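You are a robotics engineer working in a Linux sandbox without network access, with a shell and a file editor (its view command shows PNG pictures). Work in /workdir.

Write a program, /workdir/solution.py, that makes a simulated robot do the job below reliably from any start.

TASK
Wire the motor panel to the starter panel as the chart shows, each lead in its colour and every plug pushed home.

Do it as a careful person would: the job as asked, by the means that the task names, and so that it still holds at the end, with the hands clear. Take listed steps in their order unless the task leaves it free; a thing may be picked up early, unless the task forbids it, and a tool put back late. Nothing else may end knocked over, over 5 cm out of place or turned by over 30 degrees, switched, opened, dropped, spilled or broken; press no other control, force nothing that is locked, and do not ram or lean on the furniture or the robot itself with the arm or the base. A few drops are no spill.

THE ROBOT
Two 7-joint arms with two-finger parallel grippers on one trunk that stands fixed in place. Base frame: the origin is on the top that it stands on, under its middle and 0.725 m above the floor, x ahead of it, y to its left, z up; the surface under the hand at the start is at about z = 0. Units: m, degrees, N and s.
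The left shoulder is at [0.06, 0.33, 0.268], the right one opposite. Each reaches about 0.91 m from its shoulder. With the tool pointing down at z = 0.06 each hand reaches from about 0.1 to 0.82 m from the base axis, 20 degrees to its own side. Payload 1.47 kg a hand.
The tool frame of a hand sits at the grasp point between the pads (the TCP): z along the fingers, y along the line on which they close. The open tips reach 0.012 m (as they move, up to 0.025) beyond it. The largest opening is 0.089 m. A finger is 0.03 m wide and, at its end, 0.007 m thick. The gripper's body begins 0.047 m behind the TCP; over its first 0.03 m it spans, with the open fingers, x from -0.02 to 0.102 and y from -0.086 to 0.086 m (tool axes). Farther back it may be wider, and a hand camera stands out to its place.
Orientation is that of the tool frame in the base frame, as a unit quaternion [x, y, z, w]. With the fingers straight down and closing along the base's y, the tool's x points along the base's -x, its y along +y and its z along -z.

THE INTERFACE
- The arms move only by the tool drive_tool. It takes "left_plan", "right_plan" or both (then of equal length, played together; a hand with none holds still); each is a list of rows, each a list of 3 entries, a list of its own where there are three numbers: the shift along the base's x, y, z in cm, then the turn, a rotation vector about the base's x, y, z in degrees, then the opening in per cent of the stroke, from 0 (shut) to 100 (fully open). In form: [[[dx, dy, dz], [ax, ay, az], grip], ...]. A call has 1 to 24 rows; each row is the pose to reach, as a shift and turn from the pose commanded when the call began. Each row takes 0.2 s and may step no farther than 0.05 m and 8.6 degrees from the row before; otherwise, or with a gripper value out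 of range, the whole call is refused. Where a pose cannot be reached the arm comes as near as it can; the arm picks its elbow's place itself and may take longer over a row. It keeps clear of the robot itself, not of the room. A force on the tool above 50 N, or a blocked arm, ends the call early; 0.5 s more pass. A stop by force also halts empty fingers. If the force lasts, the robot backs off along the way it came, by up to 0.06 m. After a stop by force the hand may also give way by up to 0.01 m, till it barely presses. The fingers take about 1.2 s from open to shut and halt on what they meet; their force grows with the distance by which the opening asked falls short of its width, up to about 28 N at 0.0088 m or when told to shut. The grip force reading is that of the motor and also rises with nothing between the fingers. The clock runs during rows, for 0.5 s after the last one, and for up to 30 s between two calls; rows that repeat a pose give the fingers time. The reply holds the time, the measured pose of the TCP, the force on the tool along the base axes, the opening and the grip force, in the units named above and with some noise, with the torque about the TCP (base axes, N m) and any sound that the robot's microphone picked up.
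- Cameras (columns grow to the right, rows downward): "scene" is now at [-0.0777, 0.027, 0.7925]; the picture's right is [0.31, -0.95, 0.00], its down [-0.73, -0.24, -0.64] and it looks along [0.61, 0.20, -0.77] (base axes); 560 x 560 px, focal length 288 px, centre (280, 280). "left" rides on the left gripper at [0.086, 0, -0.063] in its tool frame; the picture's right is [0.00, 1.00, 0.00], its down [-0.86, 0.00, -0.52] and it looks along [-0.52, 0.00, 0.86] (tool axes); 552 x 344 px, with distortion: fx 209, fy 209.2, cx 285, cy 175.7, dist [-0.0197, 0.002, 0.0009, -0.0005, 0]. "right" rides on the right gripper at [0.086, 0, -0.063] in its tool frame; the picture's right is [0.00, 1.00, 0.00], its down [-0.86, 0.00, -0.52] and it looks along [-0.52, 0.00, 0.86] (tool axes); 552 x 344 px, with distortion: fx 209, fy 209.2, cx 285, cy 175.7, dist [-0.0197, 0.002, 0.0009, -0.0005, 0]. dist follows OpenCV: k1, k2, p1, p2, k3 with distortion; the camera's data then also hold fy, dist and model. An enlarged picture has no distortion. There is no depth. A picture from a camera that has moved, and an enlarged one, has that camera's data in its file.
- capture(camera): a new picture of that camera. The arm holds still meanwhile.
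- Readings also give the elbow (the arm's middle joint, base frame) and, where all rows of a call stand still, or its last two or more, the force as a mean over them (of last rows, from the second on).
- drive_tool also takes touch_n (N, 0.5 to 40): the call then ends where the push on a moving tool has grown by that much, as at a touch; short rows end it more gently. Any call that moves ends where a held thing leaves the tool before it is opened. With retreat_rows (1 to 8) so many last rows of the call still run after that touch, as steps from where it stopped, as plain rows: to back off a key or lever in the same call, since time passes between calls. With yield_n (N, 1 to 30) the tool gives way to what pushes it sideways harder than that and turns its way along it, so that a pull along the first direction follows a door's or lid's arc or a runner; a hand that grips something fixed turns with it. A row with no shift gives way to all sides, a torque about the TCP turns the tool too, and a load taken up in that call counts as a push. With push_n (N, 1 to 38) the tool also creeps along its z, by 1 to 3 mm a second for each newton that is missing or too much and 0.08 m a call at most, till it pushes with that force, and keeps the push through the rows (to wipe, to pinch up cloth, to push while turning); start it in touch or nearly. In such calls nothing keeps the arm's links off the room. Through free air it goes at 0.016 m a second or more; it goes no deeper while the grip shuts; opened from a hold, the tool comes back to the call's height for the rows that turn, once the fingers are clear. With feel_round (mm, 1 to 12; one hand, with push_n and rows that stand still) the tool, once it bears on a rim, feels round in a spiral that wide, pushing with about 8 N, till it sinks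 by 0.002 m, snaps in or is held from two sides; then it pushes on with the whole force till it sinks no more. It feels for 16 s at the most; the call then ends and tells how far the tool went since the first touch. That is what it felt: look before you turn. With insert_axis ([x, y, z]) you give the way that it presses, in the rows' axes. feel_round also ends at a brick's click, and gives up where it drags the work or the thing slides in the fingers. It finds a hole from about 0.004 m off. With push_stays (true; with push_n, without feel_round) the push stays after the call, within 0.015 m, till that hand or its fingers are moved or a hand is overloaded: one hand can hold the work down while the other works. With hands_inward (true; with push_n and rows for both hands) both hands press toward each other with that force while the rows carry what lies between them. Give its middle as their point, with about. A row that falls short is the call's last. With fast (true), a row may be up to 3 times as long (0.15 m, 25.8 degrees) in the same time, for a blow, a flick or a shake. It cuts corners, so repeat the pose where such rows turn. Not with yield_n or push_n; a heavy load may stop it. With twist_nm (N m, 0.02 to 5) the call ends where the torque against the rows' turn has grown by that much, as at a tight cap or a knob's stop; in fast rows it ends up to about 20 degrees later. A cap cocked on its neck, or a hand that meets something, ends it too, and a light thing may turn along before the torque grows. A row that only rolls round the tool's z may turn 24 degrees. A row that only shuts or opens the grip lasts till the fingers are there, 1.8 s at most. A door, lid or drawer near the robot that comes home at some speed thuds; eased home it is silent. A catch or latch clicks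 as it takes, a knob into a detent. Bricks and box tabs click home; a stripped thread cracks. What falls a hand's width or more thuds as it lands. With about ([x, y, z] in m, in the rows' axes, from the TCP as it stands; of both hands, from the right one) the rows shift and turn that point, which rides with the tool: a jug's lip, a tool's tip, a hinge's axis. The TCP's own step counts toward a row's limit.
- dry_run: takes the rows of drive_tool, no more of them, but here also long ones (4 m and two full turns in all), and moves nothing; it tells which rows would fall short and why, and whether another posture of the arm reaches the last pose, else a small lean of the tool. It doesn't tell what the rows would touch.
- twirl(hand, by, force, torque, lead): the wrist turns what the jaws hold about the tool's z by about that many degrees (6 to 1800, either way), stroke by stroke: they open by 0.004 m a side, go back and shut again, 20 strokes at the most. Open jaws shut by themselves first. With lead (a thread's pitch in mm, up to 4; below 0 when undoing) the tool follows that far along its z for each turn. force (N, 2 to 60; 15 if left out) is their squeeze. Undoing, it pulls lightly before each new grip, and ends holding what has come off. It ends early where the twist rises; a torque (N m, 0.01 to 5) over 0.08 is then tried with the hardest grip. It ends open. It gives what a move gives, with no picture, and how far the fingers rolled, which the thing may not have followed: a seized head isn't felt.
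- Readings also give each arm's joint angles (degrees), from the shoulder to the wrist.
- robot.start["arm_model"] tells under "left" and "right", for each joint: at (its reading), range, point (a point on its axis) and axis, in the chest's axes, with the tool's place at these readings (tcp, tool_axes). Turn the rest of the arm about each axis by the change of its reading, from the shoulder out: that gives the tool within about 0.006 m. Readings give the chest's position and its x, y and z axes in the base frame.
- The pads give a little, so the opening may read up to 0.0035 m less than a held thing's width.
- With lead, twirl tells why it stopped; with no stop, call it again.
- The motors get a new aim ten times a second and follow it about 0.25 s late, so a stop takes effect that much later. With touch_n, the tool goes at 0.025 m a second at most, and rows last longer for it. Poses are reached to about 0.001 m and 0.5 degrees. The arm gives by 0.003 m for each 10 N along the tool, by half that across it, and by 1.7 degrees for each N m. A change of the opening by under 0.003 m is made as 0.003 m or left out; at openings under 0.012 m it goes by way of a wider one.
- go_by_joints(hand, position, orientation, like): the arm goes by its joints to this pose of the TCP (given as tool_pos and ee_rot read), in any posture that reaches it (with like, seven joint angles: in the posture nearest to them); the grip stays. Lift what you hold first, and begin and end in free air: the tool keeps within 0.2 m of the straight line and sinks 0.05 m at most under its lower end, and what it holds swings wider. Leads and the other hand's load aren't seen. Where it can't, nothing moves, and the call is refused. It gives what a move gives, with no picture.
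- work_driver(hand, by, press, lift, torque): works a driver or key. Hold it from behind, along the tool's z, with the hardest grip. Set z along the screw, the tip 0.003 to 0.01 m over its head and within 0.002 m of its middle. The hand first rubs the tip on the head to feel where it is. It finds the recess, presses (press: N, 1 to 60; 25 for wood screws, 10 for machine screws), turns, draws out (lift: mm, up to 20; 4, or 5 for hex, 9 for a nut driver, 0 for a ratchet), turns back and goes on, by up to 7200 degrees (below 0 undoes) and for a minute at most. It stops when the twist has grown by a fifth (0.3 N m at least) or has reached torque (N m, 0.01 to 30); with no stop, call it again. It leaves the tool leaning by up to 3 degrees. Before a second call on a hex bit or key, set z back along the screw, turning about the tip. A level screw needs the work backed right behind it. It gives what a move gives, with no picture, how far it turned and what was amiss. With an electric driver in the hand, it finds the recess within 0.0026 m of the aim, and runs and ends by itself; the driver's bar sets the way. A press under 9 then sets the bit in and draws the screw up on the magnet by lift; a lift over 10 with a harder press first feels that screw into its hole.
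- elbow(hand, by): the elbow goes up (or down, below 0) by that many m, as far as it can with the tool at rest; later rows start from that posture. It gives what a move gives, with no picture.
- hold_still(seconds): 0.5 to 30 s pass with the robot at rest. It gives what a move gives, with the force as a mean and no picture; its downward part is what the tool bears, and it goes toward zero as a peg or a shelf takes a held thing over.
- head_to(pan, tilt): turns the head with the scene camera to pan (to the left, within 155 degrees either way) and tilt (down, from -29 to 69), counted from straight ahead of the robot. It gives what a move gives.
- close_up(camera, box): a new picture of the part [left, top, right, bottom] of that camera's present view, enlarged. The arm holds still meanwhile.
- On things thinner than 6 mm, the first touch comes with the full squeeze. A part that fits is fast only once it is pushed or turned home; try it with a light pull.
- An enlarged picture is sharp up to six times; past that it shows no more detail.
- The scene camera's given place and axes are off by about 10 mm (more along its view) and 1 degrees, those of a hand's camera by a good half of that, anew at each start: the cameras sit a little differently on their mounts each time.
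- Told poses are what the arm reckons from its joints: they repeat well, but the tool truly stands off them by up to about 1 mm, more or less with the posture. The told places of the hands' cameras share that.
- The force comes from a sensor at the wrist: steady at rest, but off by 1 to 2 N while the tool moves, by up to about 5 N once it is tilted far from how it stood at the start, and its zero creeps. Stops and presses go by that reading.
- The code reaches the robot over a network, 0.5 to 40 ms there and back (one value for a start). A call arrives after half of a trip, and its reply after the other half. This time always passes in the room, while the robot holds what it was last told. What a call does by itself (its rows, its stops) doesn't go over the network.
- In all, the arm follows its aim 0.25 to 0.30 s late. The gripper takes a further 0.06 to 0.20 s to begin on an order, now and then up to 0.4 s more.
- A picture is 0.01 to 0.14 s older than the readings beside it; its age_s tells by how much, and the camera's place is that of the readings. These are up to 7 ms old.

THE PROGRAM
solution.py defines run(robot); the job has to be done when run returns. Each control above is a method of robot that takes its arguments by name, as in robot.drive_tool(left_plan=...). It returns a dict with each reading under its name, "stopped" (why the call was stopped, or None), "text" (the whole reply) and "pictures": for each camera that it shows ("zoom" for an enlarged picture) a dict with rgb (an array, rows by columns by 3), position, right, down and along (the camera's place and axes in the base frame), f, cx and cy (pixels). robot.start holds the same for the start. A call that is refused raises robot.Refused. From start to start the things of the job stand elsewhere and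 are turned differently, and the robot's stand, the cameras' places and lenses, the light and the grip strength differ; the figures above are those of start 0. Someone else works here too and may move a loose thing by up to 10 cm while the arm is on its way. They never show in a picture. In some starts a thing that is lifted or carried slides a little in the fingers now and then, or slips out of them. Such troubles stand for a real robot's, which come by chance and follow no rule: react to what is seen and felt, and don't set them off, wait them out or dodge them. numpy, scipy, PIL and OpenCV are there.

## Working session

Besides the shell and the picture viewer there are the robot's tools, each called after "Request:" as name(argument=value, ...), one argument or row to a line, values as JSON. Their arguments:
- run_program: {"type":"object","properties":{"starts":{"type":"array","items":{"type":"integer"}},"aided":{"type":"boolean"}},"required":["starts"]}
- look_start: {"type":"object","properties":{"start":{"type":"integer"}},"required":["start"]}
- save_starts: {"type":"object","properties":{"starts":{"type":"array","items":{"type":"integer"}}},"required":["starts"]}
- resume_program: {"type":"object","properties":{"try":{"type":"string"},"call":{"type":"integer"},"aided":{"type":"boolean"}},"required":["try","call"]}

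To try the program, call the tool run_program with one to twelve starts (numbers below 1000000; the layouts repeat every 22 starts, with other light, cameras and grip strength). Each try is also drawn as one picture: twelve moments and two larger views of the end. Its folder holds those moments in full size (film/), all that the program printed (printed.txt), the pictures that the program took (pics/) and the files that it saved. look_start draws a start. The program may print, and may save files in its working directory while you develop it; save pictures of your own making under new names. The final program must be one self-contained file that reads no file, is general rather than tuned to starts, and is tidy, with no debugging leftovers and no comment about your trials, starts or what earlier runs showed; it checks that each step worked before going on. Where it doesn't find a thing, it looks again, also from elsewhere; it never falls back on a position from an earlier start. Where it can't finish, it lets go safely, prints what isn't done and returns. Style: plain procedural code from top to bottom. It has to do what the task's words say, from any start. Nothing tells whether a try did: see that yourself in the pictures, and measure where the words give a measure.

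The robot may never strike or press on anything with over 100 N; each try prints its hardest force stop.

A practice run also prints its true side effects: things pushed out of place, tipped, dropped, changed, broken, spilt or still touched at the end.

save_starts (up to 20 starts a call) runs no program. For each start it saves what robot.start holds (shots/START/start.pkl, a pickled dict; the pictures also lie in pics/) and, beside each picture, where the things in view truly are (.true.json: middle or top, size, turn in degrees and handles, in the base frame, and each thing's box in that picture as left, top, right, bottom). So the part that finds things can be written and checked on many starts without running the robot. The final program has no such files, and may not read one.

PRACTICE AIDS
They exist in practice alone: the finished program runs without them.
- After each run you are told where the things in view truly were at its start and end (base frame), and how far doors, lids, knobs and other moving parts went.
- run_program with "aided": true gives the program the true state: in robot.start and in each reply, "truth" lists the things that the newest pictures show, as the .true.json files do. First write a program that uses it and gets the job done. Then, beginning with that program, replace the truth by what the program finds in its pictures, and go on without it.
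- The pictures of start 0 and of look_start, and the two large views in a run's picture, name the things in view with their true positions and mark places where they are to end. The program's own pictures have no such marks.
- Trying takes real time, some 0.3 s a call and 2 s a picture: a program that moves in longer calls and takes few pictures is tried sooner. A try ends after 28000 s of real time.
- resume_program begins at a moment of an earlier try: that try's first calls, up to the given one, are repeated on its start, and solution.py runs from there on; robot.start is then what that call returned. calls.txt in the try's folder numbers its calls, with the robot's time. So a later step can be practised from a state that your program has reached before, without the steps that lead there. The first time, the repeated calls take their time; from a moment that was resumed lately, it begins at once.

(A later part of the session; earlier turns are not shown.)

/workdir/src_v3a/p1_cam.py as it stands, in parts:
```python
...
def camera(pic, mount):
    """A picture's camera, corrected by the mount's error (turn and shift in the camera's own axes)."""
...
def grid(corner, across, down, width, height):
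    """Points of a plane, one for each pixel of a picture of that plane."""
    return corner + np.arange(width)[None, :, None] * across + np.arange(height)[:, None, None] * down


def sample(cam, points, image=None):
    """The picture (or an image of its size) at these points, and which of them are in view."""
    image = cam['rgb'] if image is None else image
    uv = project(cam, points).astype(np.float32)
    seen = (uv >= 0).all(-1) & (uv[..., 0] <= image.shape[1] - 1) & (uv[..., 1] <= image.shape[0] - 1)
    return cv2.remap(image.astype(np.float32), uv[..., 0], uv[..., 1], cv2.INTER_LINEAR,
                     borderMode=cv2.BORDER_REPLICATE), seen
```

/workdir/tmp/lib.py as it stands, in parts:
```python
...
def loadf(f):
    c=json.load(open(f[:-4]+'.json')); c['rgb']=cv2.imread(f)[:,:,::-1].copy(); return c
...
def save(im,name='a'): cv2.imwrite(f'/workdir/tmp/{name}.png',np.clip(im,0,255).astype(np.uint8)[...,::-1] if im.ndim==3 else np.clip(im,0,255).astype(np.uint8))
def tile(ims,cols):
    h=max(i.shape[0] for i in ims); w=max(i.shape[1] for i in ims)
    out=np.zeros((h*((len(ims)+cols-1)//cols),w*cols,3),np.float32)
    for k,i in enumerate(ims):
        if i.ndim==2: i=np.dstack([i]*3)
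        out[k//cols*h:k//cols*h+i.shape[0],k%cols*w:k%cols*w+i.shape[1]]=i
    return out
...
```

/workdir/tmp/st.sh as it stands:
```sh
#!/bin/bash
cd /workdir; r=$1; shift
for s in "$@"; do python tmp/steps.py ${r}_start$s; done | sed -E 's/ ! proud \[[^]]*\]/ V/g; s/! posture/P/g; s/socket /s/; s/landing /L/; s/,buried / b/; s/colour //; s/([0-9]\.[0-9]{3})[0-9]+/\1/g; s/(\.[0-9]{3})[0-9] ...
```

```bash
cd /workdir/tmp; cat lg.py | head -30; python lg.py 025 28:933:975 38:1303:1345 43:920:960 41:965:1005 29:948:990 | cut -c1-230
```

```text
import sys,re
# usage: lg.py run s:t0:t1 ...
for a in sys.argv[2:]:
    s,t0,t1=a.split(':'); t=0; print('==',a)
    for l in open(f'/workdir/runs/{sys.argv[1]}_start{s}/log.txt'):
        m=re.match(r'\s+([\d.]+) \[',l)
        if m: t=float(m[1])
        if float(t0)<=t<=float(t1):
            l=re.sub(r"stopped in row . \(left hand\): the force on the tool changed by as much as was asked[^\]]*",'TOUCH',l)
            l=re.sub(r"'stopped in row . \(left hand\): it sank[^\]]*",'SANK',l).replace('the left tool went since the first touch: ','')
            l=re.sub(r"left hand out of reach, approached as far as the arm can: ",'OOR ',l)
            print(re.sub(r' +',' ',l.rstrip())[:220])
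== 28:933:975
 933.9 [0.6868, 0.1745, 0.3888] [ -0. -16. 14.] F [0.3, 0.4, -0.2] w 0.0889 J [2, 39, 43, 45, -47, 98, 120]
survey 2
 grey [0.312 0.223] yaw 15 s0.87/0.98 t5.5
 grey [0.256 0.233] yaw 18 s0.86/0.97 t50.0
 yellow [0.207 0.148] yaw -17 s0.91/0.95 t50.0
 yellow [0.151 0.158] yaw -18 s0.90/0.99 t50.0
 plan [(5.3, 'grey'), (5.4, 'grey'), (5.5, 'grey'), (5.5, 'grey'), (5.6, 'grey'), (5.7, 'grey'), (5.8, 'GREY'), (5.8, 'grey'), (5.9, 'grey'), (6.0, 'grey'), (6.1, 'grey'), (6.3, 'grey'), (6.4, 'grey'), (7.7, 'grey')]
STEP {'point': array([0.259, 0.421]), 'pose': (-100.5, 10), 'carry': True, 'colour': 'grey', 'origin': array([0.312, 0.223]), 'place': array([0.662, 0.287])}
 940.3 [0.2769, 0.4182, 0.1649] [-100. 10. -0.] F [0.0, 0.4, -0.1] w 0.018 J [-36, -40, 17, 159, 6, 67, -36]
 941.2 [0.2659, 0.4196, 0.097] [-100. 10. 0.] F [0.1, 0.4, -0.4] w 0.018 J [-36, -32, 19, 167, 6, 53, -35]
 942.2 [0.2578, 0.4218, 0.05] [-101. 10. -0.] F [0.1, -0.5, 0.1] w 0.018 J [-38, -24, 20, 172, 4, 40, -34]
 943.7 [0.2526, 0.4221, 0.0265] [-101. 10. 0.] F [-0.4, 0.0, -0.2] w 0.018 J [-39, -18, 21, 173, 3, 32, -33]
 945.0 [0.2529, 0.4219, 0.0072] [-101. 10. -0.] F [-0.2, 0.0, -0.5] w 0.018 J [-42, -11, 23, 173, -2, 26, -29]
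 946.1 [0.2528, 0.4219, 0.0072] [-100. 10. -0.] F [0.1, 0.0, 0.1] w 0.0025 J [-42, -11, 23, 173, -2, 26, -28]
 947.2 [0.2526, 0.4214, 0.0994] [-100. -0. -0.] F [-0.8, -0.2, -0.2] w 0.0025 J [-34, -46, 12, 176, 11, 50, -44]
 947.9 [0.253, 0.4227, 0.1059] [-100. -0. -0.] F [0.3, 0.1, -0.4] w 0.0025 J [-34, -47, 12, 175, 11, 52, -44]
 950.9 [0.2527, 0.2422, 0.2995] [-101. -0. 0.] F [0.1, -0.2, -0.6] w 0.0025 J [-24, -65, 26, 145, 24, 97, -20]
 953.6 [0.6632, 0.2418, 0.3002] [-115. -0. -0.] F [0.0, -0.2, -0.4] w 0.0025 J [-21, 35, 47, 66, -25, 88, -4]
 958.9 [0.6614, 0.4893, 0.0362] [-115. -0. -0.] F [-0.2, 0.1, -0.1] w 0.0025 J [-44, 50, 39, 87, -36, 56, -20]
 960.5 [0.6618, 0.4891, 0.0112] [-115. -0. -0.] F [-0.1, 0.0, -0.5] w 0.0025 J [-43, 53, 37, 86, -37, 53, -20]
 961.6 [0.6618, 0.4891, 0.0112] [-115. -0. -0.] F [0.1, 0.0, -0.4] w 0.0216 ['heard: thud, thud'] J [-43, 53, 37, 86, -37, 53, -20]
 963.1 [0.6618, 0.4889, 0.0368] [-115. -0. -0.] F [0.0, 0.0, 0.0] w 0.0216 J [-43, 50, 38, 87, -35, 56, -20]
 964.3 [0.6613, 0.4888, 0.1443] [-115. -0. 0.] F [0.3, -0.3, -0.1] w 0.0216 J [-46, 42, 43, 83, -30, 67, -24]
 969.0 [0.6878, 0.1755, 0.3887] [ -0. -16. 15.] F [-0.2, 0.1, -0.3] w 0.0889 J [8, 35, 28, 48, -37, 94, 118]
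 972.2 [0.2757, 0.1751, 0.3854] [ -0. -16. 0.] F [-0.2, -0.5, -0.3] w 0.0889 J [1, -38, 29, 119, 3, 102, 114]
== 38:1303:1345
 1303.5 [0.6867, 0.1761, 0.3904] [ 0. -16. 15.] F [-0.3, -0.8, 1.2] w 0.0889 J [22, 34, 0, 47, -20, 91, 112]
survey 2
 black [0.84 0.113] yaw -20 s0.83/1.00 t50.0
 black [0.789 0.135] yaw -20 s0.81/1.00 t50.0
 plan [(6.2, 'black'), (6.4, 'black'), (6.4, 'black'), (6.6, 'black'), (6.8, 'black'), (7.0, 'black'), (7.1, 'black'), (7.3, 'black'), (7.4, 'black'), (10.5, 'black'), (11.0, 'black'), (51.4, 'BLACK'), (51.5, 'BLACK')]
STEP {'point': array([0.888, 0.307]), 'pose': (-116.24999999999997, -35), 'carry': True, 'colour': 'black', 'origin': array([0.789, 0.135]), 'place': array([0.701, 0.288])}
 1310.3 [0.8108, 0.3452, 0.1411] [-116. -35. 0.] F [-0.8, -0.2, 0.3] w 0.0178 J [-30, 49, 36, 82, -12, 26, -29]
 1311.4 [0.8448, 0.3273, 0.0845] [-116. -35. 0.] F [-0.6, -0.2, 0.3] w 0.0178 J [-23, 61, 32, 70, -13, 25, -29]
 1312.4 [0.8713, 0.3172, 0.0475] [-116. -35. -0.] F [-0.1, -0.1, 0.9] w 0.0178 J [-17, 70, 30, 56, -14, 27, -29]
 1314.3 [0.8811, 0.3089, 0.0293] [-116. -35. -0.] F [-0.5, -0.7, 0.8] w 0.0178 ["TOUCH] J [-14, 76, 29, 47, -14, 30, -30]
 1315.7 [0.8808, 0.3096, 0.0289] [-116. -35. -0.] F [-0.6, -0.9, 1.8] w 0.0028 J [-14, 76, 29, 48, -14, 30, -30]
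 1317.0 [0.8809, 0.3107, 0.0994] [-116. -31. -15.] F [-0.9, -0.6, 0.2] w 0.0028 J [-8, 63, 16, 57, -21, 27, -20]
 1318.0 [0.8807, 0.3087, 0.1052] [-116. -31. -15.] F [-0.8, -0.5, 0.2] w 0.0028 J [-7, 62, 16, 58, -22, 28, -19]
 1321.0 [0.7346, 0.243, 0.2999] [-116. -9. -4.] F [-0.4, 0.1, -0.5] w 0.0028 J [-2, 37, 18, 57, -13, 77, -13]
 1324.0 [0.701, 0.2429, 0.3002] [-87. -5. 0.] F [-0.7, -0.6, 0.1] w 0.0028 J [0, 34, 14, 61, -9, 82, 15]
 1329.4 [0.7017, 0.4891, 0.0361] [-86. 0. 0.] F [-0.8, -0.3, 0.0] w 0.0028 J [-21, 51, 10, 74, -9, 56, -6]
 1331.8 [0.7011, 0.4889, 0.0123] [-86. 0. 0.] F [-0.9, -0.5, 0.4] w 0.0028 J [-20, 53, 9, 74, -9, 54, -5]
 1332.9 [0.7011, 0.4889, 0.0122] [-86. 0. 0.] F [-1.1, -0.6, 0.5] w 0.0217 ['heard: thud, thud'] J [-20, 53, 9, 74, -9, 54, -5]
 1334.5 [0.7016, 0.4892, 0.0365] [-86. 0. 0.] F [-1.0, -0.6, 0.1] w 0.0217 ['heard: thud'] J [-20, 51, 10, 74, -9, 56, -6]
 1335.7 [0.7005, 0.4892, 0.1443] [-86. 0. -0.] F [-0.5, -0.4, 0.3] w 0.0217 J [-20, 44, 10, 68, -7, 69, -6]
 1339.4 [0.6872, 0.1757, 0.39] [ 0. -16. 15.] F [-1.1, -1.0, 0.7] w 0.0889 J [22, 33, -1, 49, -20, 90, 112]
 1342.8 [0.2765, 0.1758, 0.3847] [ -0. -16. 0.] F [-0.8, -0.6, 0.8] w 0.0889 J [30, -32, 11, 119, -7, 102, 128]
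== 43:920:960
 920.4 [0.6864, 0.175, 0.3889] [ 0. -16. 15.] F [0.0, 1.1, 0.9] w 0.0887 J [12, 34, 19, 48, -31, 92, 116]
survey 2
 yellow [0.226 0.196] yaw -5 s0.88/0.99 t50.0
 yellow [0.17 0.201] yaw -7 s0.86/0.99 t50.0
 plan [(5.5, 'yellow'), (5.7, 'yellow'), (5.9, 'yellow'), (5.9, 'yellow'), (6.1, 'yellow'), (6.1, 'yellow'), (6.3, 'yellow'), (6.3, 'yellow'), (6.5, 'yellow'), (6.5, 'yellow'), (6.6, 'yellow'), (7.0, 'yellow'), (9.2, 'ye
STEP {'point': array([0.212, 0.394]), 'pose': (-97.99999999999989, 20), 'carry': True, 'colour': 'yellow', 'origin': array([0.226, 0.196]), 'place': array([0.662, 0.287])}
 926.1 [0.2576, 0.3873, 0.1598] [-98. 20. 0.] F [0.5, -0.6, 0.0] w 0.0177 J [-9, -33, -1, 157, -6, 75, -15]
 927.8 [0.2349, 0.3908, 0.0938] [-98. 20. 0.] F [0.4, -0.2, 0.1] w 0.0172 J [-10, -29, -2, 166, -9, 62, -14]
 928.7 [0.2191, 0.3929, 0.0495] [-98. 20. 0.] F [0.4, -0.4, 0.1] w 0.0177 J [-11, -24, -3, 172, -11, 51, -14]
 930.5 [0.2112, 0.3945, 0.0287] [-98. 20. 0.] F [0.1, -0.1, 1.4] w 0.0172 ["TOUCH] J [-12, -20, -3, 174, -13, 45, -13]
 931.9 [0.2112, 0.3944, 0.0286] [-98. 20. -0.] F [0.3, -0.4, 0.3] w 0.0027 J [-12, -19, -3, 174, -13, 45, -12]
 933.2 [0.2118, 0.3939, 0.0432] [-98. 5. -2.] F [-0.3, 0.1, 0.2] w 0.0027 ['OOR row 3 (row 3: joint 4 at its end (1 is at the shoulder); short by 0.005 '] J [21, -70, -67, 181, -68, 74, 14]
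 937.0 [0.6615, 0.4897, 0.036] [-102. 0. 0.] F [-0.2, 0.3, 0.2] w 0.0027 J [121, -69, -112, 84, -65, 72, 5]
 939.3 [0.6621, 0.4891, 0.011] [-102. -0. -0.] F [-0.3, 0.2, 0.2] w 0.0027 J [122, -71, -114, 84, -67, 70, 5]
 940.6 [0.6621, 0.4892, 0.011] [-102. -0. -0.] F [-0.3, 0.2, 0.5] w 0.0207 ['heard: thud'] J [122, -71, -114, 84, -67, 70, 5]
 942.2 [0.6615, 0.4889, 0.0364] [-102. -0. -0.] F [-0.2, 0.2, 0.0] w 0.0207 J [121, -68, -112, 84, -65, 72, 5]
 943.3 [0.6615, 0.4895, 0.1446] [-102. 0. -0.] F [-0.3, 0.2, 0.0] w 0.0207 J [121, -61, -106, 79, -58, 82, 2]
! posture -105.5
 945.6 [0.6004, 0.2494, 0.3305] [-102. -0. 0.] F [-0.3, 0.2, 0.4] w 0.0887 J [133, -43, -91, 80, -43, 97, 23]
 948.5 [0.6002, 0.2504, 0.3302] [-0. 0. -0.] F [-0.3, 0.2, 0.4] w 0.0887 J [21, 14, -15, 83, 4, 84, 96]
 950.1 [0.6865, 0.1752, 0.3888] [ -0. -16. 15.] F [-0.2, 1.0, 1.1] w 0.0887 J [30, 33, -16, 51, -11, 88, 109]
 953.3 [0.2747, 0.1754, 0.385] [ -0. -16. 0.] F [0.6, 0.4, 0.7] w 0.0887 J [47, -31, 0, 119, -12, 104, 135]
 955.7 [0.5012, 0.1795, 0.246] [ 0. -16. -0.] F [0.5, 0.3, 0.6] w 0.0887 J [39, 4, -14, 109, -14, 75, 120]
 958.1 [0.7735, 0.1386, 0.2397] [ 0. -16. 20.] F [-0.1, 1.1, 0.3] w 0.0887 J [28, 51, -15, 47, -10, 70, 115]
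== 41:965:1005
 965.5 [0.6867, 0.1752, 0.391] [ -0. -16. 15.] F [-0.2, 0.7, 0.4] w 0.0889 J [3, 38, 40, 46, -45, 97, 120]
survey 2
 black [0.811 0.154] yaw 16 s0.79/1.00 t50.0
 plan [(4.5, 'black'), (5.0, 'black'), (5.0, 'black'), (5.4, 'black'), (5.4, 'black'), (5.7, 'black'), (8.8, 'black'), (9.1, 'black'), (9.5, 'black'), (9.7, 'black'), (10.1, 'black'), (10.3, 'black'), (10.4, 'black'), (1
STEP {'point': array([0.732, 0.336]), 'pose': (-75.0, 0), 'carry': True, 'colour': 'black', 'origin': array([0.811, 0.154]), 'place': array([0.7 , 0.287])}
 971.7 [0.7315, 0.3357, 0.1636] [-75. 0. -0.] F [-0.3, 0.6, 0.5] w 0.018 J [-26, 56, 52, 59, -41, 82, 32]
 972.7 [0.7309, 0.3361, 0.097] [-75. -0. -0.] F [-0.4, 0.6, 0.0] w 0.018 J [-28, 60, 51, 66, -45, 74, 34]
 973.7 [0.7319, 0.3357, 0.0491] [-75. -0. -0.] F [-0.3, 0.8, 1.1] w 0.018 J [-28, 63, 49, 67, -46, 69, 35]
 975.2 [0.7321, 0.3369, 0.0252] [-75. -0. -0.] F [-0.9, 0.4, 1.9] w 0.018 J [-28, 65, 47, 67, -46, 66, 35]
 976.1 [0.7319, 0.337, 0.0253] [-75. -0. -0.] F [-0.9, 0.5, 0.9] w 0.018 ["TOUCH] J [-28, 65, 47, 67, -46, 66, 35]
 977.4 [0.7319, 0.337, 0.025] [-75. -0. -0.] F [-0.5, 0.3, 0.6] w 0.0036 J [-28, 65, 47, 67, -46, 66, 35]
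 978.5 [0.7319, 0.3367, 0.1003] [-75. -0. 0.] F [-0.2, 0.7, 0.3] w 0.0036 J [-28, 58, 49, 65, -42, 73, 33]
 979.2 [0.7317, 0.3369, 0.1048] [-75. -0. 0.] F [-0.5, 0.4, -0.1] w 0.0036 J [-28, 58, 49, 65, -42, 73, 33]
 982.2 [0.7322, 0.2429, 0.3004] [-75. -10. 2.] F [-0.3, 0.5, -0.6] w 0.0032 J [-19, 45, 53, 56, -38, 83, 38]
 985.9 [0.7001, 0.2416, 0.2988] [-99. -5. -0.] F [-0.3, 0.7, -0.2] w 0.0032 J [-23, 44, 60, 60, -39, 88, 16]
 991.3 [0.7003, 0.4888, 0.0359] [-98. 0. -0.] F [-0.5, 0.4, -0.3] w 0.0029 J [-44, 63, 50, 72, -49, 67, 0]
 992.8 [0.7003, 0.4887, 0.0109] [-98. 0. -0.] F [-0.3, 0.6, -0.2] w 0.0029 J [-44, 65, 49, 72, -49, 64, 1]
 994.1 [0.7001, 0.4889, 0.0114] [-98. 0. -0.] F [-0.1, 0.6, 0.1] w 0.0209 ['heard: thud, thud'] J [-44, 65, 49, 72, -49, 64, 1]
 995.6 [0.7003, 0.488, 0.0365] [-98. 0. -0.] F [-0.5, 0.5, 0.3] w 0.0209 J [-44, 62, 50, 72, -48, 66, 0]
 996.9 [0.7002, 0.4885, 0.1452] [-98. 0. -0.] F [-0.4, 0.6, 0.0] w 0.0209 J [-44, 55, 54, 67, -43, 78, -3]
 1001.1 [0.6869, 0.1767, 0.3881] [ 0. -16. 15.] F [-0.2, 0.7, 0.2] w 0.0886 J [2, 37, 40, 49, -45, 96, 121]
 1004.3 [0.2739, 0.1734, 0.3854] [ -0. -16. 0.] F [0.0, 0.3, 0.3] w 0.0886 J [-9, -42, 34, 119, 7, 102, 108]
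== 29:948:990
 948.8 [0.6866, 0.1748, 0.3899] [ 0. -16. 15.] F [0.1, -0.9, 0.6] w 0.0884 J [15, 34, 13, 47, -28, 92, 115]
survey 2
 black [0.868 0.096] yaw 2 s0.83/0.99 t50.0
 black [0.813 0.093] yaw 2 s0.80/0.98 t50.0
 grey [0.336 0.164] yaw 9 s0.81/1.00 t13.7
 grey [0.284 0.159] yaw 13 s0.78/0.72 t13.1
 yellow [0.139 0.123] yaw -23 s0.82/0.96 t50.0
 yellow [0.189 0.102] yaw -20 s0.70/0.90 t50.0
 plan [(5.3, 'black'), (5.5, 'black'), (5.6, 'black'), (5.8, 'black'), (5.8, 'black'), (6.0, 'black'), (6.2, 'black'), (6.4, 'black'), (6.4, 'black'), (6.5, 'black'), (6.6, 'yellow'), (6.6, 'black'), (6.9, 'yellow'), (6.
STEP {'point': array([0.832, 0.293]), 'pose': (-87.5, -20), 'carry': True, 'colour': 'black', 'origin': array([0.813, 0.093]), 'place': array([0.701, 0.287])}
 956.2 [0.7863, 0.2916, 0.1591] [-88. -20. 0.] F [0.1, -0.8, 0.5] w 0.0172 J [-14, 44, 26, 75, -27, 46, 20]
 957.4 [0.8089, 0.2917, 0.0935] [-88. -20. -0.] F [-0.4, -0.8, -0.1] w 0.0172 J [-11, 54, 23, 69, -29, 42, 20]
 958.5 [0.8255, 0.2929, 0.0499] [-88. -20. -0.] F [0.0, -0.7, -0.1] w 0.0172 J [-9, 62, 21, 61, -29, 41, 20]
 960.4 [0.8337, 0.2932, 0.0296] [-88. -20. -0.] F [-0.1, -0.5, 0.4] w 0.0172 ["TOUCH] J [-8, 66, 20, 56, -29, 42, 19]
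 961.8 [0.8329, 0.2931, 0.0294] [-87. -20. 0.] F [-0.1, -0.7, 0.2] w 0.0033 J [-8, 66, 20, 57, -29, 41, 19]
 962.9 [0.8327, 0.2933, 0.0991] [-88. -20. 1.] F [0.1, -0.6, 0.1] w 0.0033 J [-9, 60, 22, 56, -26, 48, 17]
 963.7 [0.8326, 0.2935, 0.105] [-87. -20. 1.] F [-0.2, -0.8, -0.3] w 0.0033 J [-9, 59, 22, 57, -26, 48, 17]
 966.6 [0.7352, 0.2417, 0.3006] [-87. -10. 0.] F [-0.3, -0.8, -0.7] w 0.0033 J [-6, 39, 25, 56, -18, 78, 18]
 969.6 [0.7012, 0.2423, 0.3002] [-82. -5. 1.] F [0.2, -0.7, -0.3] w 0.0033 J [-7, 35, 25, 61, -15, 82, 22]
 975.0 [0.6998, 0.4888, 0.0358] [-82. -0. -0.] F [0.1, -0.8, -0.1] w 0.0033 J [-27, 52, 20, 74, -19, 57, 4]
 976.6 [0.7003, 0.4889, 0.0106] [-82. -0. -0.] F [0.0, -1.0, -0.2] w 0.0033 J [-27, 54, 19, 74, -19, 54, 4]
 977.7 [0.7003, 0.489, 0.0106] [-82. -0. -0.] F [0.2, -0.9, 0.1] w 0.0211 ['heard: thud, thud'] J [-27, 54, 19, 74, -19, 54, 4]
 979.3 [0.6998, 0.4887, 0.036] [-82. -0. -0.] F [0.1, -0.8, -0.3] w 0.0211 J [-27, 52, 20, 74, -19, 57, 4]
 980.5 [0.6993, 0.4884, 0.1444] [-82. 0. -0.] F [-0.3, -0.8, 0.2] w 0.0211 J [-27, 44, 21, 69, -15, 69, 2]
 984.3 [0.6878, 0.1759, 0.3889] [ -0. -16. 15.] F [0.0, -1.2, 0.1] w 0.0884 J [15, 34, 12, 49, -28, 91, 115]
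 987.3 [0.2741, 0.1742, 0.3858] [ 0. -16. 0.] F [0.0, -0.6, 0.3] w 0.0884 J [17, -34, 20, 119, -2, 102, 123]
```

```bash
cd /workdir/tmp; ./st.sh 025 31 37 33 35 26 44
```

```text
== 025_start31
1 L29 t34 green,.414,.13 ,-2,s7,L.38,.3 lay 15 1 [-0.02 0.07] f S
2 L65 t112 green,.43 ,.309,-81,s0 f S
3 L103 t151 blue,.579,.169,9,s8,L.364,.3 lay 15 -1 [0.02 0.07] f ! by neck S
4 L166 t256 blue,.378,.257,-84,s3 f S
5 L202 t305 black,.752,.222,-21,s12,L.56,.3 lay 15 -1 [0.02 0.07] f ! by neck S
6 L253 t402 black,.58 ,.305,-111,s5 f S
7 L288 t445 yellow,.125,.002,29,s9,L.398,.3 lay 15 -1 [0.02 0.07] f S
8 L324 t519 yellow,.398,.291,-98,s1 f S
9 L359 t562 point .465,.4,pose -85.25,0,carry False,brown,origin .474,.203,place .474,.288 t
10 L383 t593 brown,.444,.3,10,s13,L.524,.3 lay 15 -1 [0.02 0.07] f ! by neck S
11 L432 t685 brown,.54 ,.321,-88,s6 f S
12 L465 t727 point .287,.403,pose -84.75,0,carry False,grey,origin .341,.212,place .341,.288 t
13 L487 t757 grey,.371,.294,-5,s11,L.456,.3 lay 15 1 [-0.02 0.07] f S P 69.6
14 L533 t840 un 11,grey,s11,L.476,.3,missed by -.021 POP lay 15 0 [-0.02 0.057] f S
15 L566 t911 grey,.507,.29 ,-87,s4 f S
16 L595 t947 point .687,.335,pose -8.499,0,carry False,red,origin .673,.135,place .673,.288 t
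17 L615 t975 red,.634,.294,0,s10,L.422,.3 lay 15 -1 [0.02 0.07] f S
18 L659 t1056 un 10,red,s10,L.492,.3,missed by -.038 POP lay 15 0 [0.02 0.047] f S |sv5
19 L699 t1145 un 10,red,s10,L.422,.3,missed by .05 POP lay 15 0 [0.02 0.077] f S
20 L731 t1213 red,.428,.324,-90,s2 f S
== 025_start37
1 L29 t38 brown,.478,.15 ,4,s13,L.493,.3 lay 15 -1 [0.02 0.07] f S
2 L64 t114 brown,.503,.282,-81,s6 f S
3 L103 t154 yellow,.159,.073,33,s9,L.467,.3 lay 15 -1 [0.02 0.07] f S
4 L139 t230 yellow,.471,.279,-105,s1 f S
5 L175 t271 point .382,.375,pose -83.5,0,carry False,green,origin .376,.175,place .376,.288 t
6 L203 t307 green,.45 ,.303,7,s7,L.399,.3 lay 15 1 [-0.02 0.07] f S P 64.0
7 L240 t386 green,.424,.283,-77,s0 f S
8 L277 t428 point .312,.361,pose -81.249,0,carry False,grey,origin .331,.17 ,place .333,.288 t
9 L303 t465 grey,.387,.299,-2,s11,L.445,.3 lay 15 1 [-0.02 0.07] f S P 123.6
10 L353 t556 grey,.489,.291,-88,s4 f S
11 L387 t599 point .752,.362,pose -79.999,0,carry True,black,origin .773,.164,place .333,.288 t
12 L412 t642 point .627,.382,pose -78.0,0,carry False,red,origin .667,.191,place .667,.288 t
13 L435 t673 red,.734,.305,3,s10,L.421,.3 lay 15 1 [-0.02 0.07] f S
14 L480 t755 un 10,red,s10,L.441,.3,missed by -.049 POP lay 15 0 [-0.02 0.04] f S
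15 L521 t844 red,.418,.303,-94,s2 f S
16 L551 t884 black,.373,.302,-4,s12,L.509,.3 lay 15 1 [-0.02 0.07] f S
17 L587 t956 black,.51 ,.262,-78,s5 f S |sv5
18 L617 t1009 point .695,.363,pose -107.249,0,carry False,blue,origin .588,.196,place .588,.288 t
19 L638 t1039 blue,.578,.29 ,9,s8,L.353,.3 lay 15 -1 [0.02 0.07] f S P -116.1
20 L682 t1122 un 8,blue,s8,L.373,.3,missed by -.070 POP lay 15 0 [0.02 0.04] f S
21 L719 t1198 un 8,blue,s8,L.353,.3,missed by -.075 POP lay 15 0 [0.02 0.01] f S
22 L749 t1264 blue,.349,.342,-97,s3 f S
== 025_start33
1 L29 t38 brown,.461,.204,0,s13,L.536,.3 lay 15 -1 [0.02 0.07] f S
2 L62 t113 brown,.544,.283,-94,s6 f ! no hole f ! no hole ! not inserted t
3 L113 t186 brown,.544,.282,-94,s6 f S
4 L154 t237 green,.416,.13 ,-3,s7,L.361,.3 lay 15 -1 [0.02 0.07] f S
5 L189 t313 green,.367,.289,-100,s0 f S
6 L226 t354 yellow,.124,.056,13,s9,L.39,.3 lay 15 -1 [0.02 0.07] f ! no hole f ! no hole ! not inserted t
7 L276 t462 point .513,.401,pose -99.5,0,carry False,yellow,origin .425,.243,place .425,.288 t P -77.9
8 L308 t503 yellow,.479,.319,-3,s9,L.41,.3 lay 15 1 [-0.02 0.07] f S
9 L341 t577 yellow,.446,.274,-85,s1 f S
10 L376 t618 point .219,.378,pose -64.0,20,carry False,grey,origin .338,.218,place .338,.288 t
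11 L402 t654 grey,.296,.29 ,-8,s11,L.428,.3 lay 15 -1 [0.02 0.07] f ! no hole f ! no hole ! not inserted
12 L450 t761 grey,.448,.337,-90,s11,L.428,.3 lay 15 1 [-0.02 0.07] f S
13 L497 t845 un 11,grey,s11,L.448,.3,missed by -.047 POP lay 15 0 [-0.02 0.042] f S
14 L530 t920 grey,.469,.275,-78,s4 f S
15 L564 t962 point .618,.349,pose -97.749,0,carry False,blue,origin .462,.22 ,place .462,.288 t
16 L589 t994 blue,.469,.276,4,s8,L.345,.3 lay 15 -1 [0.02 0.07] f S
17 L632 t1076 un 8,blue,s8,L.345,.3,missed by -.116 POP lay 15 0 [0.02 0.04] f S P 123.6
18 L668 t1154 blue,.357,.315,-88,s3 f S
19 L704 t1202 point .448,.313,pose 53.749,0,carry True,red,origin .635,.27 ,place .567,.288 t
20 L728 t1241 red,.545,.285,0,s10,L.464,.3 t <: the force on the tool pass> lay 15 1 [-0.02 0.07] ! not inserted P -60.7
21 L765 t1289 point .752,.35 ,pose -81.25,0,carry True,black,origin .771,.153,place .702,.288 t
22 L789 t1331 black,.612,.303,-17,s12,L.482,.3 lay 15 -1 [0.02 0.07] f S P -120.9
23 L828 t1409 black,.507,.331,-96,s5
24 L844 t1430 black,.507,.332,-96,s5 f ! by neck S |sv5
25 L900 t1516 red,.554,.288,6,s10,L.504,.3 t P -65.4 |sv5
26 L933 t1564 red,.534,.279,-10,s10,L.504,.3 t |sv5
27 L963 t1609 point .538,.469,pose -171.5,0,carry True,red,origin .528,.279,place .644,.288 P -120.0
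28 L989 t1657 red,.669,.273,4,s10,L.504,.3 t |sv5
29 L1021 t1705 red,.655,.303,4,s10,L.504,.3 t lay 15 -1 [0.02 0.07] f S
30 L1062 t1785 un 10,red,s10,L.394,.3,missed by -.027 POP lay 15 0 [0.02 0.053] f S
== 025_start35
1 L29 t37 green,.392,.239,0,s7,L.38,.3 lay 15 -1 [0.02 0.07] f S
2 L62 t112 green,.448,.278,-123,s0 f S
3 L101 t157 yellow,.146,.022,-17,s9,L.398,.3 lay 15 -1 [0.02 0.07] f S
4 L138 t237 yellow,.418,.305,-107,s1 f S
5 L174 t280 blue,.63 ,.149,3,s8,L.354,.3 lay 15 1 [-0.02 0.07] f S
6 L210 t357 blue,.394,.285,-88,s3 f S |sv3
7 L245 t405 point .521,.346,pose -96.25,0,carry False,brown,origin .48 ,.151,place .48 ,.288 t
8 L271 t443 brown,.435,.294,3,s13,L.524,.3 lay 15 -1 [0.02 0.07] f S
9 L318 t529 un 13,brown,s13,L.544,.3,missed by -.122 POP lay 15 0 [0.02 0.04] f S
10 L352 t601 brown,.555,.321,-90,s6 f S
11 L385 t642 point .289,.338,pose -92.25,5,carry False,grey,origin .322,.14 ,place .334,.288 t
12 L408 t673 grey,.357,.283,-8,s11,L.456,.3 lay 15 1 [-0.02 0.07] f S |sv3
13 L452 t758 un 11,grey,s11,L.476,.3,missed by -.040 POP lay 15 0 [-0.02 0.046] f S
14 L491 t838 grey,.51 ,.309,-94,s4 f S
15 L522 t878 point .747,.267,pose -197.5,0,carry False,red,origin .733,.128,place .7,.288 t
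16 L546 t917 red,.652,.273,13,s10,L.422,.3 t lay 15 -1 [0.02 0.07] f S
17 L587 t997 red,.408,.29 ,-85,s2 f S
18 L615 t1037 black,.704,.275,18,s12,L.5,.3 lay 15 -1 [0.02 0.07] f S
19 L654 t1114 black,.51 ,.277,-97,s5 f S
== 025_start26
1 L29 t36 green,.412,.143,14,s7,L.379,.3 lay 15 1 [-0.02 0.07] f S
2 L62 t109 green,.393,.219,-63,s0 f S
3 L101 t149 red,.656,.182,-3,s10,L.401,.3 lay 15 -1 [0.02 0.07] f S |sv5
4 L152 t256 un 10,red,s10,L.401,.3,missed by .05 POP lay 15 0 [0.02 0.1 ] f S
5 L186 t333 red,.417,.28 ,-106,s2 f S
6 L222 t374 point .527,.375,pose -95.25,0,carry False,brown,origin .467,.182,place .467,.288 t
7 L249 t408 brown,.435,.291,3,s13,L.493,.3 lay 15 -1 [0.02 0.07] f ! by neck S P 127.6 |sv5
8 L317 t533 un 13,brown,s13,L.493,.3,missed by .05 POP lay 15 0 [0.02 0.1 ] f S
9 L351 t609 brown,.491,.27 ,-80,s6 f S
10 L386 t649 point .588,.333,pose -86.5,0,carry False,blue,origin .561,.136,place .561,.288 t P -107.0
11 L414 t685 blue,.519,.291,-2,s8,L.423,.3 lay 15 1 [-0.02 0.07] f S
12 L450 t758 blue,.451,.257,-113,s3 f S P -71.7
13 L486 t804 point .772,.312,pose -75.75,-5,carry True,black,origin .797,.114,place .699,.288 t
14 L511 t842 black,.671,.287,3,s12,L.509,.3 lay 15 -1 [0.02 0.07] f S
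15 L554 t920 black,.499,.299,-85,s5 f S
16 L585 t962 grey,.283,.213,11,s11,L.455,.3 lay 15 -1 [0.02 0.07] f ! by neck S
17 L641 t1058 un 11,grey,s11,L.475,.3,missed by -.020 POP lay 15 0 [0.02 0.058] f S
18 L684 t1141 un 11,grey,s11,L.525,.3,missed by -.005 POP lay 15 0 [0.02 0.054] f S |sv5 |sv5
19 L732 t1254 un 11,grey,s11,L.455,.3,missed by .05 POP lay 15 0 [0.02 0.084] f S |sv5 |sv5
20 L782 t1369 un 11,grey,s11,L.475,.3,missed by .05 POP lay 15 0 [0.02 0.114] f S
21 L817 t1443 point .324,.343,pose -199.0,0,carry True,yellow,origin .214,.166,place .333,.288 t P -141.6
22 L843 t1495 yellow,.346,.282,3,s9,L.357,.3 lay 15 1 [-0.02 0.07] f S
23 L883 t1573 yellow,.413,.282,-78,s1 f S
24 L910 t1615 grey,.485,.282,-98,s4 f S
== 025_start44
1 L29 t34 brown,.469,.151,4,s13,L.493,.301 lay 15 -1 [0.02 0.07] f S
2 L65 t114 brown,.506,.307,-87,s6 f S
3 L104 t156 yellow,.246,.172,3,s9,L.447,.301 lay 15 1 [-0.02 0.07] f S
4 L137 t230 yellow,.41 ,.278,-93,s1 f S
5 L175 t273 grey,.329,.258,0,s11,L.465,.301 lay 15 -1 [0.02 0.07] f S
6 L211 t350 grey,.476,.323,-109,s4 ! no hole ! no hole ! not inserted |sv3
7 L256 t440 un 11,grey,s11,L.465,.301,missed by .05 POP lay 15 0 [-0.02 0.1 ] f S
8 L300 t528 un 11,grey,s11,L.445,.301,missed by .05 POP lay 15 0 [-0.02 0.13] f S |sv5
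9 L359 t650 un 11,grey,s11,L.465,.301,missed by .05 POP lay 15 0 [-0.02 0.16] f S |sv5
10 L418 t771 un 11,grey,s11,L.485,.301,missed by .05 POP lay 15 0 [-0.02 0.19] f S
11 L458 t852 green,.322,.2,11,s7,L.329,.301 lay 15 -1 [0.02 0.07] f S
12 L490 t922 green,.342,.289,-96,s0 f S
13 L525 t964 point .552,.381,pose -7.749,0,carry False,blue,origin .586,.185,place .586,.289 t
14 L549 t1000 blue,.644,.299,0,s8,L.353,.301 lay 15 1 [-0.02 0.07] f ! by neck ! pull out ! not inserted
15 L606 t1102 blue,.379,.279,-88,s8,L.373,.301 lay 15 -1 [0.02 0.07] f S P -110.8 |sv5
16 L656 t1209 un 8,blue,s8,L.393,.301,missed by .05 POP lay 15 0 [0.02 0.1 ] f S
17 L686 t1278 blue,.397,.336,-107,s3 f S |sv5
18 L720 t1336 point .769,.334,pose -114.249,-5,carry False,red,origin .675,.16 ,place .675,.289 t P -125.3 |sv5
19 L747 t1389 red,.645,.288,4,s10,L.421,.301 lay 15 -1 [0.02 0.07] f S
20 L782 t1460 red,.405,.331,-97,s2 f S |sv5
21 L815 t1515 point .842,.314,pose -98.499,-20,carry True,black,origin .8,.119,place .699,.289 t |sv5
22 L839 t1571 black,.627,.293,-11,s12,L.509,.301 lay 15 -1 [0.02 0.07] f S P -121.4
23 L878 t1649 black,.524,.306,-106,s5 f S |sv5 |sv5
24 L915 t1725 un 11,grey,s11,L.525,.301,missed by .05 POP lay 15 0 [-0.02 0.22] f S |sv5 |sv5
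25 L958 t1830 un 11,grey,s11,L.425,.301,missed by .05 POP lay 15 0 [-0.02 0.25] f S |sv5 |sv5
26 L1001 t1935 un 11,grey,s11,L.525,.301,missed by .05 POP lay 15 0 [-0.02 0.28] f ! by neck S P -65.5 |sv5 |sv5
```

```bash
cd /workdir/tmp; cat lays2.py | head -60; cat vt.py; cat lib.py | head -40; ls ../runs/025_start37 | head; ls ../runs/025_start37/pics | head -40; head -c 900 ../runs/025_start37/pics/$(ls ../runs/025_start37/pics | grep json | sed -n 30p)
```

```text
import pickle,json,numpy as np,cv2,sys
exec(''.join(open('/workdir/src/'+f).read() for f in ('p0_head.py','p1_cam.py','p2_sock.py','p3_leads.py')))
from scipy.sparse.csgraph import dijkstra
D=pickle.load(open('lays.pkl','rb'))
def load(f):
    p=json.load(open(f[:-3]+'json')); p['rgb']=cv2.imread(f)[...,::-1].copy(); return p
def end(cam,colour):
    rgb=cv2.GaussianBlur(cam['rgb'].astype(np.float32),(0,0),1)+6
    m=colour_shares(rgb/np.median(rgb.reshape(-1,3),0))[colour]>0.5
    m=cv2.morphologyEx(m.astype(np.uint8),cv2.MORPH_CLOSE,np.ones((7,7),np.uint8))
    h,w=m.shape; cur=np.zeros_like(m); cur[-2:,w//2-70:w//2+70]=1; cur&=m; last=cur
    hist=[]
    while True:
        nx=cv2.dilate(cur,np.ones((3,3),np.uint8))&m
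        if (nx==cur).all(): break
        hist.append(nx-cur); cur=nx
    if len(hist)<30: return None
    return np.argwhere(sum(hist[-12:]))[:,::-1].mean(0)
ims=[]
for n,d in enumerate(D):
    d['ends']=[]
    for f in d['pics']:
        cam=camera(load(f),d['mount']); e=end(cam,d['colour'])
        d['ends'].append(None if e is None else on_plane(cam,e,0.13*UP,UP))
    im=cam['rgb'][...,::-1].copy()
    if e is not None: cv2.circle(im,tuple(int(v) for v in e),14,(255,0,255),2)
    im=cv2.resize(im[:,100:452],(123,120),interpolation=cv2.INTER_AREA); cv2.putText(im,'%d'%n,(3,12),0,0.45,(255,0,255),1); ims.append(im)
while len(ims)%12: ims.append(ims[0]*0)
cv2.imwrite('a.png',np.vstack([np.hstack(ims[i:i+12]) for i in range(0,len(ims),12)]))
pickle.dump(D,open('lays2.pkl','wb'))
for n,d in sorted(enumerate(D),key=lambda x:(x[1]['yaw'],x[1]['hand'],x[1]['tool'][1])):
    e=d['ends']; r=d['res']
    print('%3d %s %d/%2d%s'%(n,d['colour'][:4].ljust(4),d['yaw'],d['hand'],'u' if d['un'] else ' '),'ty %3.0f'%(1e3*d['tool'][1]),'span %3.0f'%(1e3*(d['socket'][0]-d['landing'][0])),
      'hang',[None if x is None else (round(1e3*(x[0]-d['landing'][0])),round(1e3*x[1])) for x in e][1],'->',r and (round(1e3*(r[0][0]-d['landing'][0])),round(1e3*r[0][1]),round(r[1]),r[2]))
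import sys,re,glob,os,cv2,numpy as np
# usage: vt.py run cols scale t1 t2 ...  (pictures nearest to these times, or a-b ranges)
def listing(run):
    d=f'/workdir/runs/{run}'
    ts=[float(l.split()[1]) for l in open(d+'/calls.txt') if 'close_up' in l or 'capture' in l]
    fs=sorted([f for f in glob.glob(d+'/pics/*.png') if not os.path.basename(f).startswith('000')],key=lambda f:int(os.path.basename(f).split('_')[0]))
    if len(ts)!=len(fs): print('count',len(ts),len(fs))
    return list(zip(ts[len(ts)-len(fs):],fs))
if __name__=='__main__':
    cols=int(sys.argv[2]); sc=float(sys.argv[3]); ims=[]
    for run in sys.argv[1].split(','):
        L=listing(run)
        for a in sys.argv[4:]:
            if '-' in a[1:]: lo,hi=map(float,a.split('-')); sel=[x for x in L if lo<=x[0]<=hi]
            elif a.startswith('#'): sel=[L[int(a[1:])]]
            elif a.startswith('e'): sel=[L[-int(a[1:])]]
            else: sel=[min(L,key=lambda x:abs(x[0]-float(a)))]
            for t,f in sel:
                im=cv2.imread(f); c=np.zeros((348,552,3),np.uint8)
                if im.shape[0]>348: k=min(348/im.shape[0],552/im.shape[1]); im=cv2.resize(im,None,fx=k,fy=k,interpolation=cv2.INTER_AREA)
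                im=im[:348,:552]; c[:im.shape[0],:im.shape[1]]=im
                c=cv2.resize(c,None,fx=sc,fy=sc,interpolation=cv2.INTER_CUBIC if sc>1 else cv2.INTER_AREA)
                cv2.putText(c,'%s %.0fs'%(run[9:],t),(3,14),0,0.5,(255,0,255),1); ims.append(c)
    while len(ims)%cols: ims.append(ims[0]*0)
    cv2.imwrite('/workdir/tmp/a.png',np.vstack([np.hstack(ims[i:i+cols]) for i in range(0,len(ims),cols)]))
import glob, json, os, cv2, numpy as np
np.set_printoptions(precision=4,suppress=True,linewidth=170)
exec(''.join(open(f).read() for f in sorted(glob.glob('/workdir/src/p*.py'))))
def loadf(f):
    c=json.load(open(f[:-4]+'.json')); c['rgb']=cv2.imread(f)[:,:,::-1].copy(); return c
def num(f): return int(os.path.basename(f).split('_')[0])
def picfiles(run): return [f for f in sorted(glob.glob(f'/workdir/runs/{run}/pics/*.png'),key=num) if num(f)>0]
def pics_of(run): return [loadf(f) for f in picfiles(run)]
def save(im,name='a'): cv2.imwrite(f'/workdir/tmp/{name}.png',np.clip(im,0,255).astype(np.uint8)[...,::-1] if im.ndim==3 else np.clip(im,0,255).astype(np.uint8))
def tile(ims,cols):
    h=max(i.shape[0] for i in ims); w=max(i.shape[1] for i in ims)
    out=np.zeros((h*((len(ims)+cols-1)//cols),w*cols,3),np.float32)
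    for k,i in enumerate(ims):
        if i.ndim==2: i=np.dstack([i]*3)
        out[k//cols*h:k//cols*h+i.shape[0],k%cols*w:k%cols*w+i.shape[1]]=i
    return out
PAINT={'red':(255,0,0),'brown':(150,80,20),'yellow':(255,255,0),'green':(0,200,0),'blue':(0,80,255),'grey':(255,255,255),'black':(255,0,255)}
def paint(v):
    im=np.zeros(v['rgb'].shape,np.float32)+40*v['seen'][...,None]
    for c,m in v['maps'].items(): im+=m[...,None]*np.array(PAINT[c])
    return im
def px(v,p): return (int(round((p[0]-v['corner'][0])/v['step'])),int(round((v['corner'][1]-p[1])/v['step'])))
def drawplug(im,v,p):
    a,_=plug_axes(p['yaw']); cv2.arrowedLine(im,px(v,p['at']-0.029*a),px(v,p['at']+0.029*a),(0,255,255),1,tipLength=.15)
    cv2.putText(im,'%s %.2f'%(p['colour'][:3],p['score']),px(v,p['at']+0.04*a-[0.015,0,0]),0,0.33,(0,255,255),1)
def truth(s):
    th={}
    for c in ['scene','left','right']:
        for t in json.load(open(f'/workdir/shots/{s%22}/pics/000_{c}.true.json'))['things']:
            if 'plug' in t['name']: th[(t['name'],tuple(t['centre']))]=t
    return list(th.values())
def cal_of(run):
    l=open(f'/workdir/runs/{run}/log.txt').read().split('\n'); l=[x for x in l if x.startswith('[')][0]
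    i=l.index('] [['); j=l.index(']] ')
    return np.array(eval(l[:i+1])),[np.array(p) for p in eval(l[i+2:j+2])]
calls.txt
film
film.png
job_00026.7.pkl
job_00112.2.pkl
job_00146.0.pkl
job_00228.6.pkl
job_00263.2.pkl
job_00297.9.pkl
job_00380.4.pkl
000_left.json
000_left.png
000_right.json
000_right.png
000_scene.json
000_scene.png
005_left.json
005_left.png
007_left.json
007_left.png
008_zoom.json
008_zoom.png
010_left.json
010_left.png
013_left.json
013_left.png
015_left.json
015_left.png
017_left.json
017_left.png
020_left.json
020_left.png
021_zoom.json
021_zoom.png
024_zoom.json
024_zoom.png
026_zoom.json
026_zoom.png
029_zoom.json
029_zoom.png
032_zoom.json
032_zoom.png
034_zoom.json
034_zoom.png
048_zoom.json
048_zoom.png
054_zoom.json
054_zoom.png
070_zoom.json
070_zoom.png
{"position": [0.4162, 0.2451, 0.3601], "right": [1.0, 0.0021, 0.0016], "down": [0.0017, -0.9653, 0.2612], "along": [0.002, -0.2612, -0.9653], "f": 311.9, "cx": 275.4, "cy": 271.7, "age_s": 0.047}
```

View /workdir/runs/025_start37/film.png

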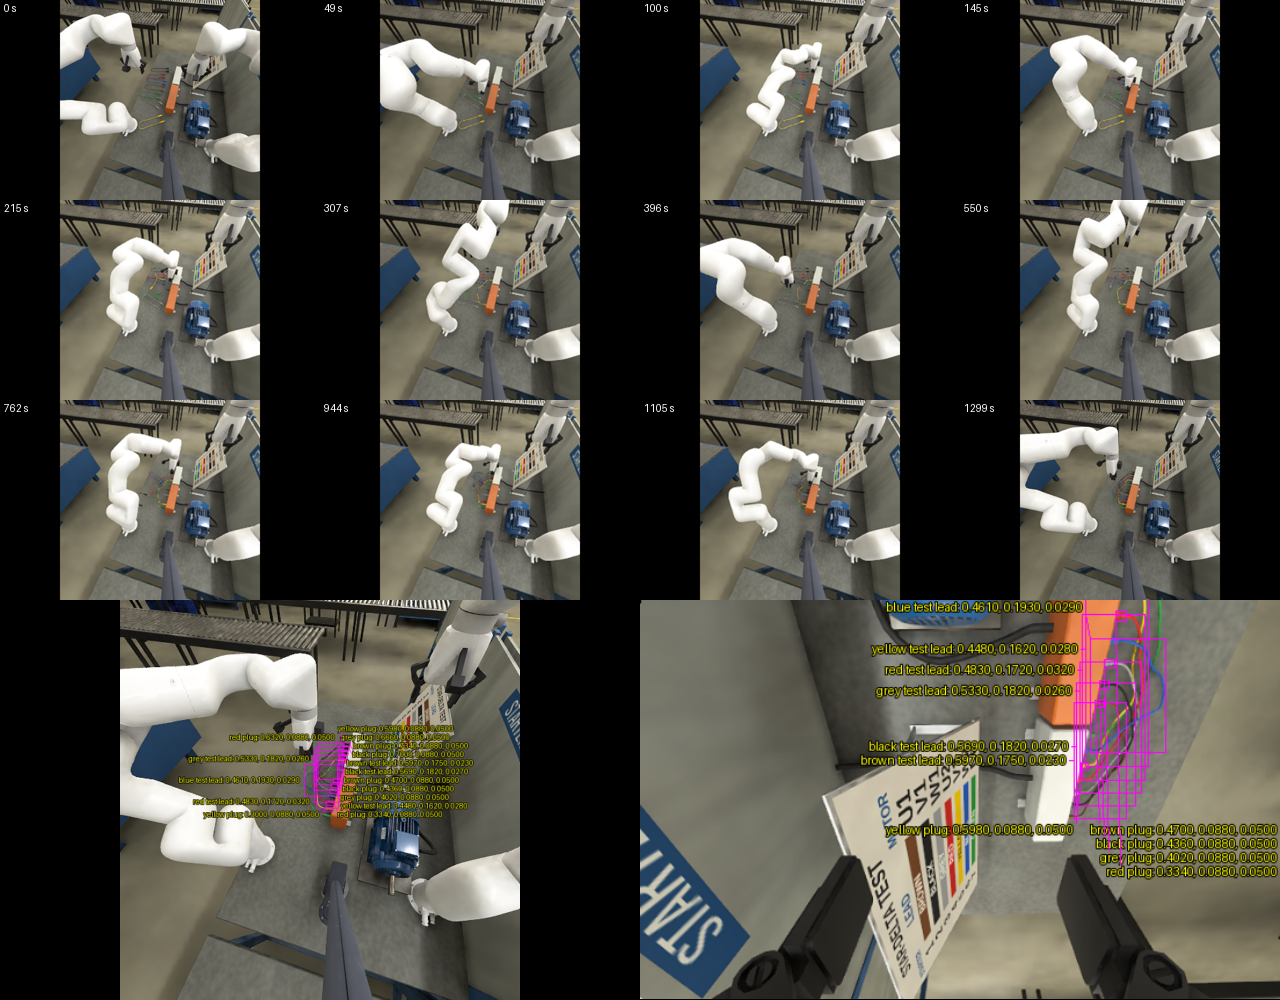

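```bash
cd /workdir/tmp; python - <<'E'
from lib import *
import glob
ims=[]
for r in ['025_start37','025_start38']:
    f=f'/workdir/runs/{r}/pics/000_scene.png'
    cam=camera(loadf(f),np.zeros(6))
    st=0.002
    pts=grid(np.array([-0.3,0.5,0]),np.array([st,0,0]),np.array([0,-st,0]),700,500)
    rgb,seen=sample(cam,pts); rgb=np.ascontiguousarray(rgb*seen[...,None])
    for x in np.arange(-0.2,1.1,0.1):
        cv2.line(rgb,(int((x+.3)/st),0),(int((x+.3)/st),8),(255,0,255),1); cv2.putText(rgb,'%.1f'%x,(int((x+.3)/st)-10,22),0,0.4,(255,0,255),1)
    for y in np.arange(-0.4,0.5,0.1):
        cv2.line(rgb,(0,int((.5-y)/st)),(8,int((.5-y)/st)),(255,0,255),1); cv2.putText(rgb,'%.1f'%y,(10,int((.5-y)/st)+4),0,0.4,(255,0,255),1)
    ims.append(rgb)
save(tile(ims,2))
E
```

```text
(no output)
```

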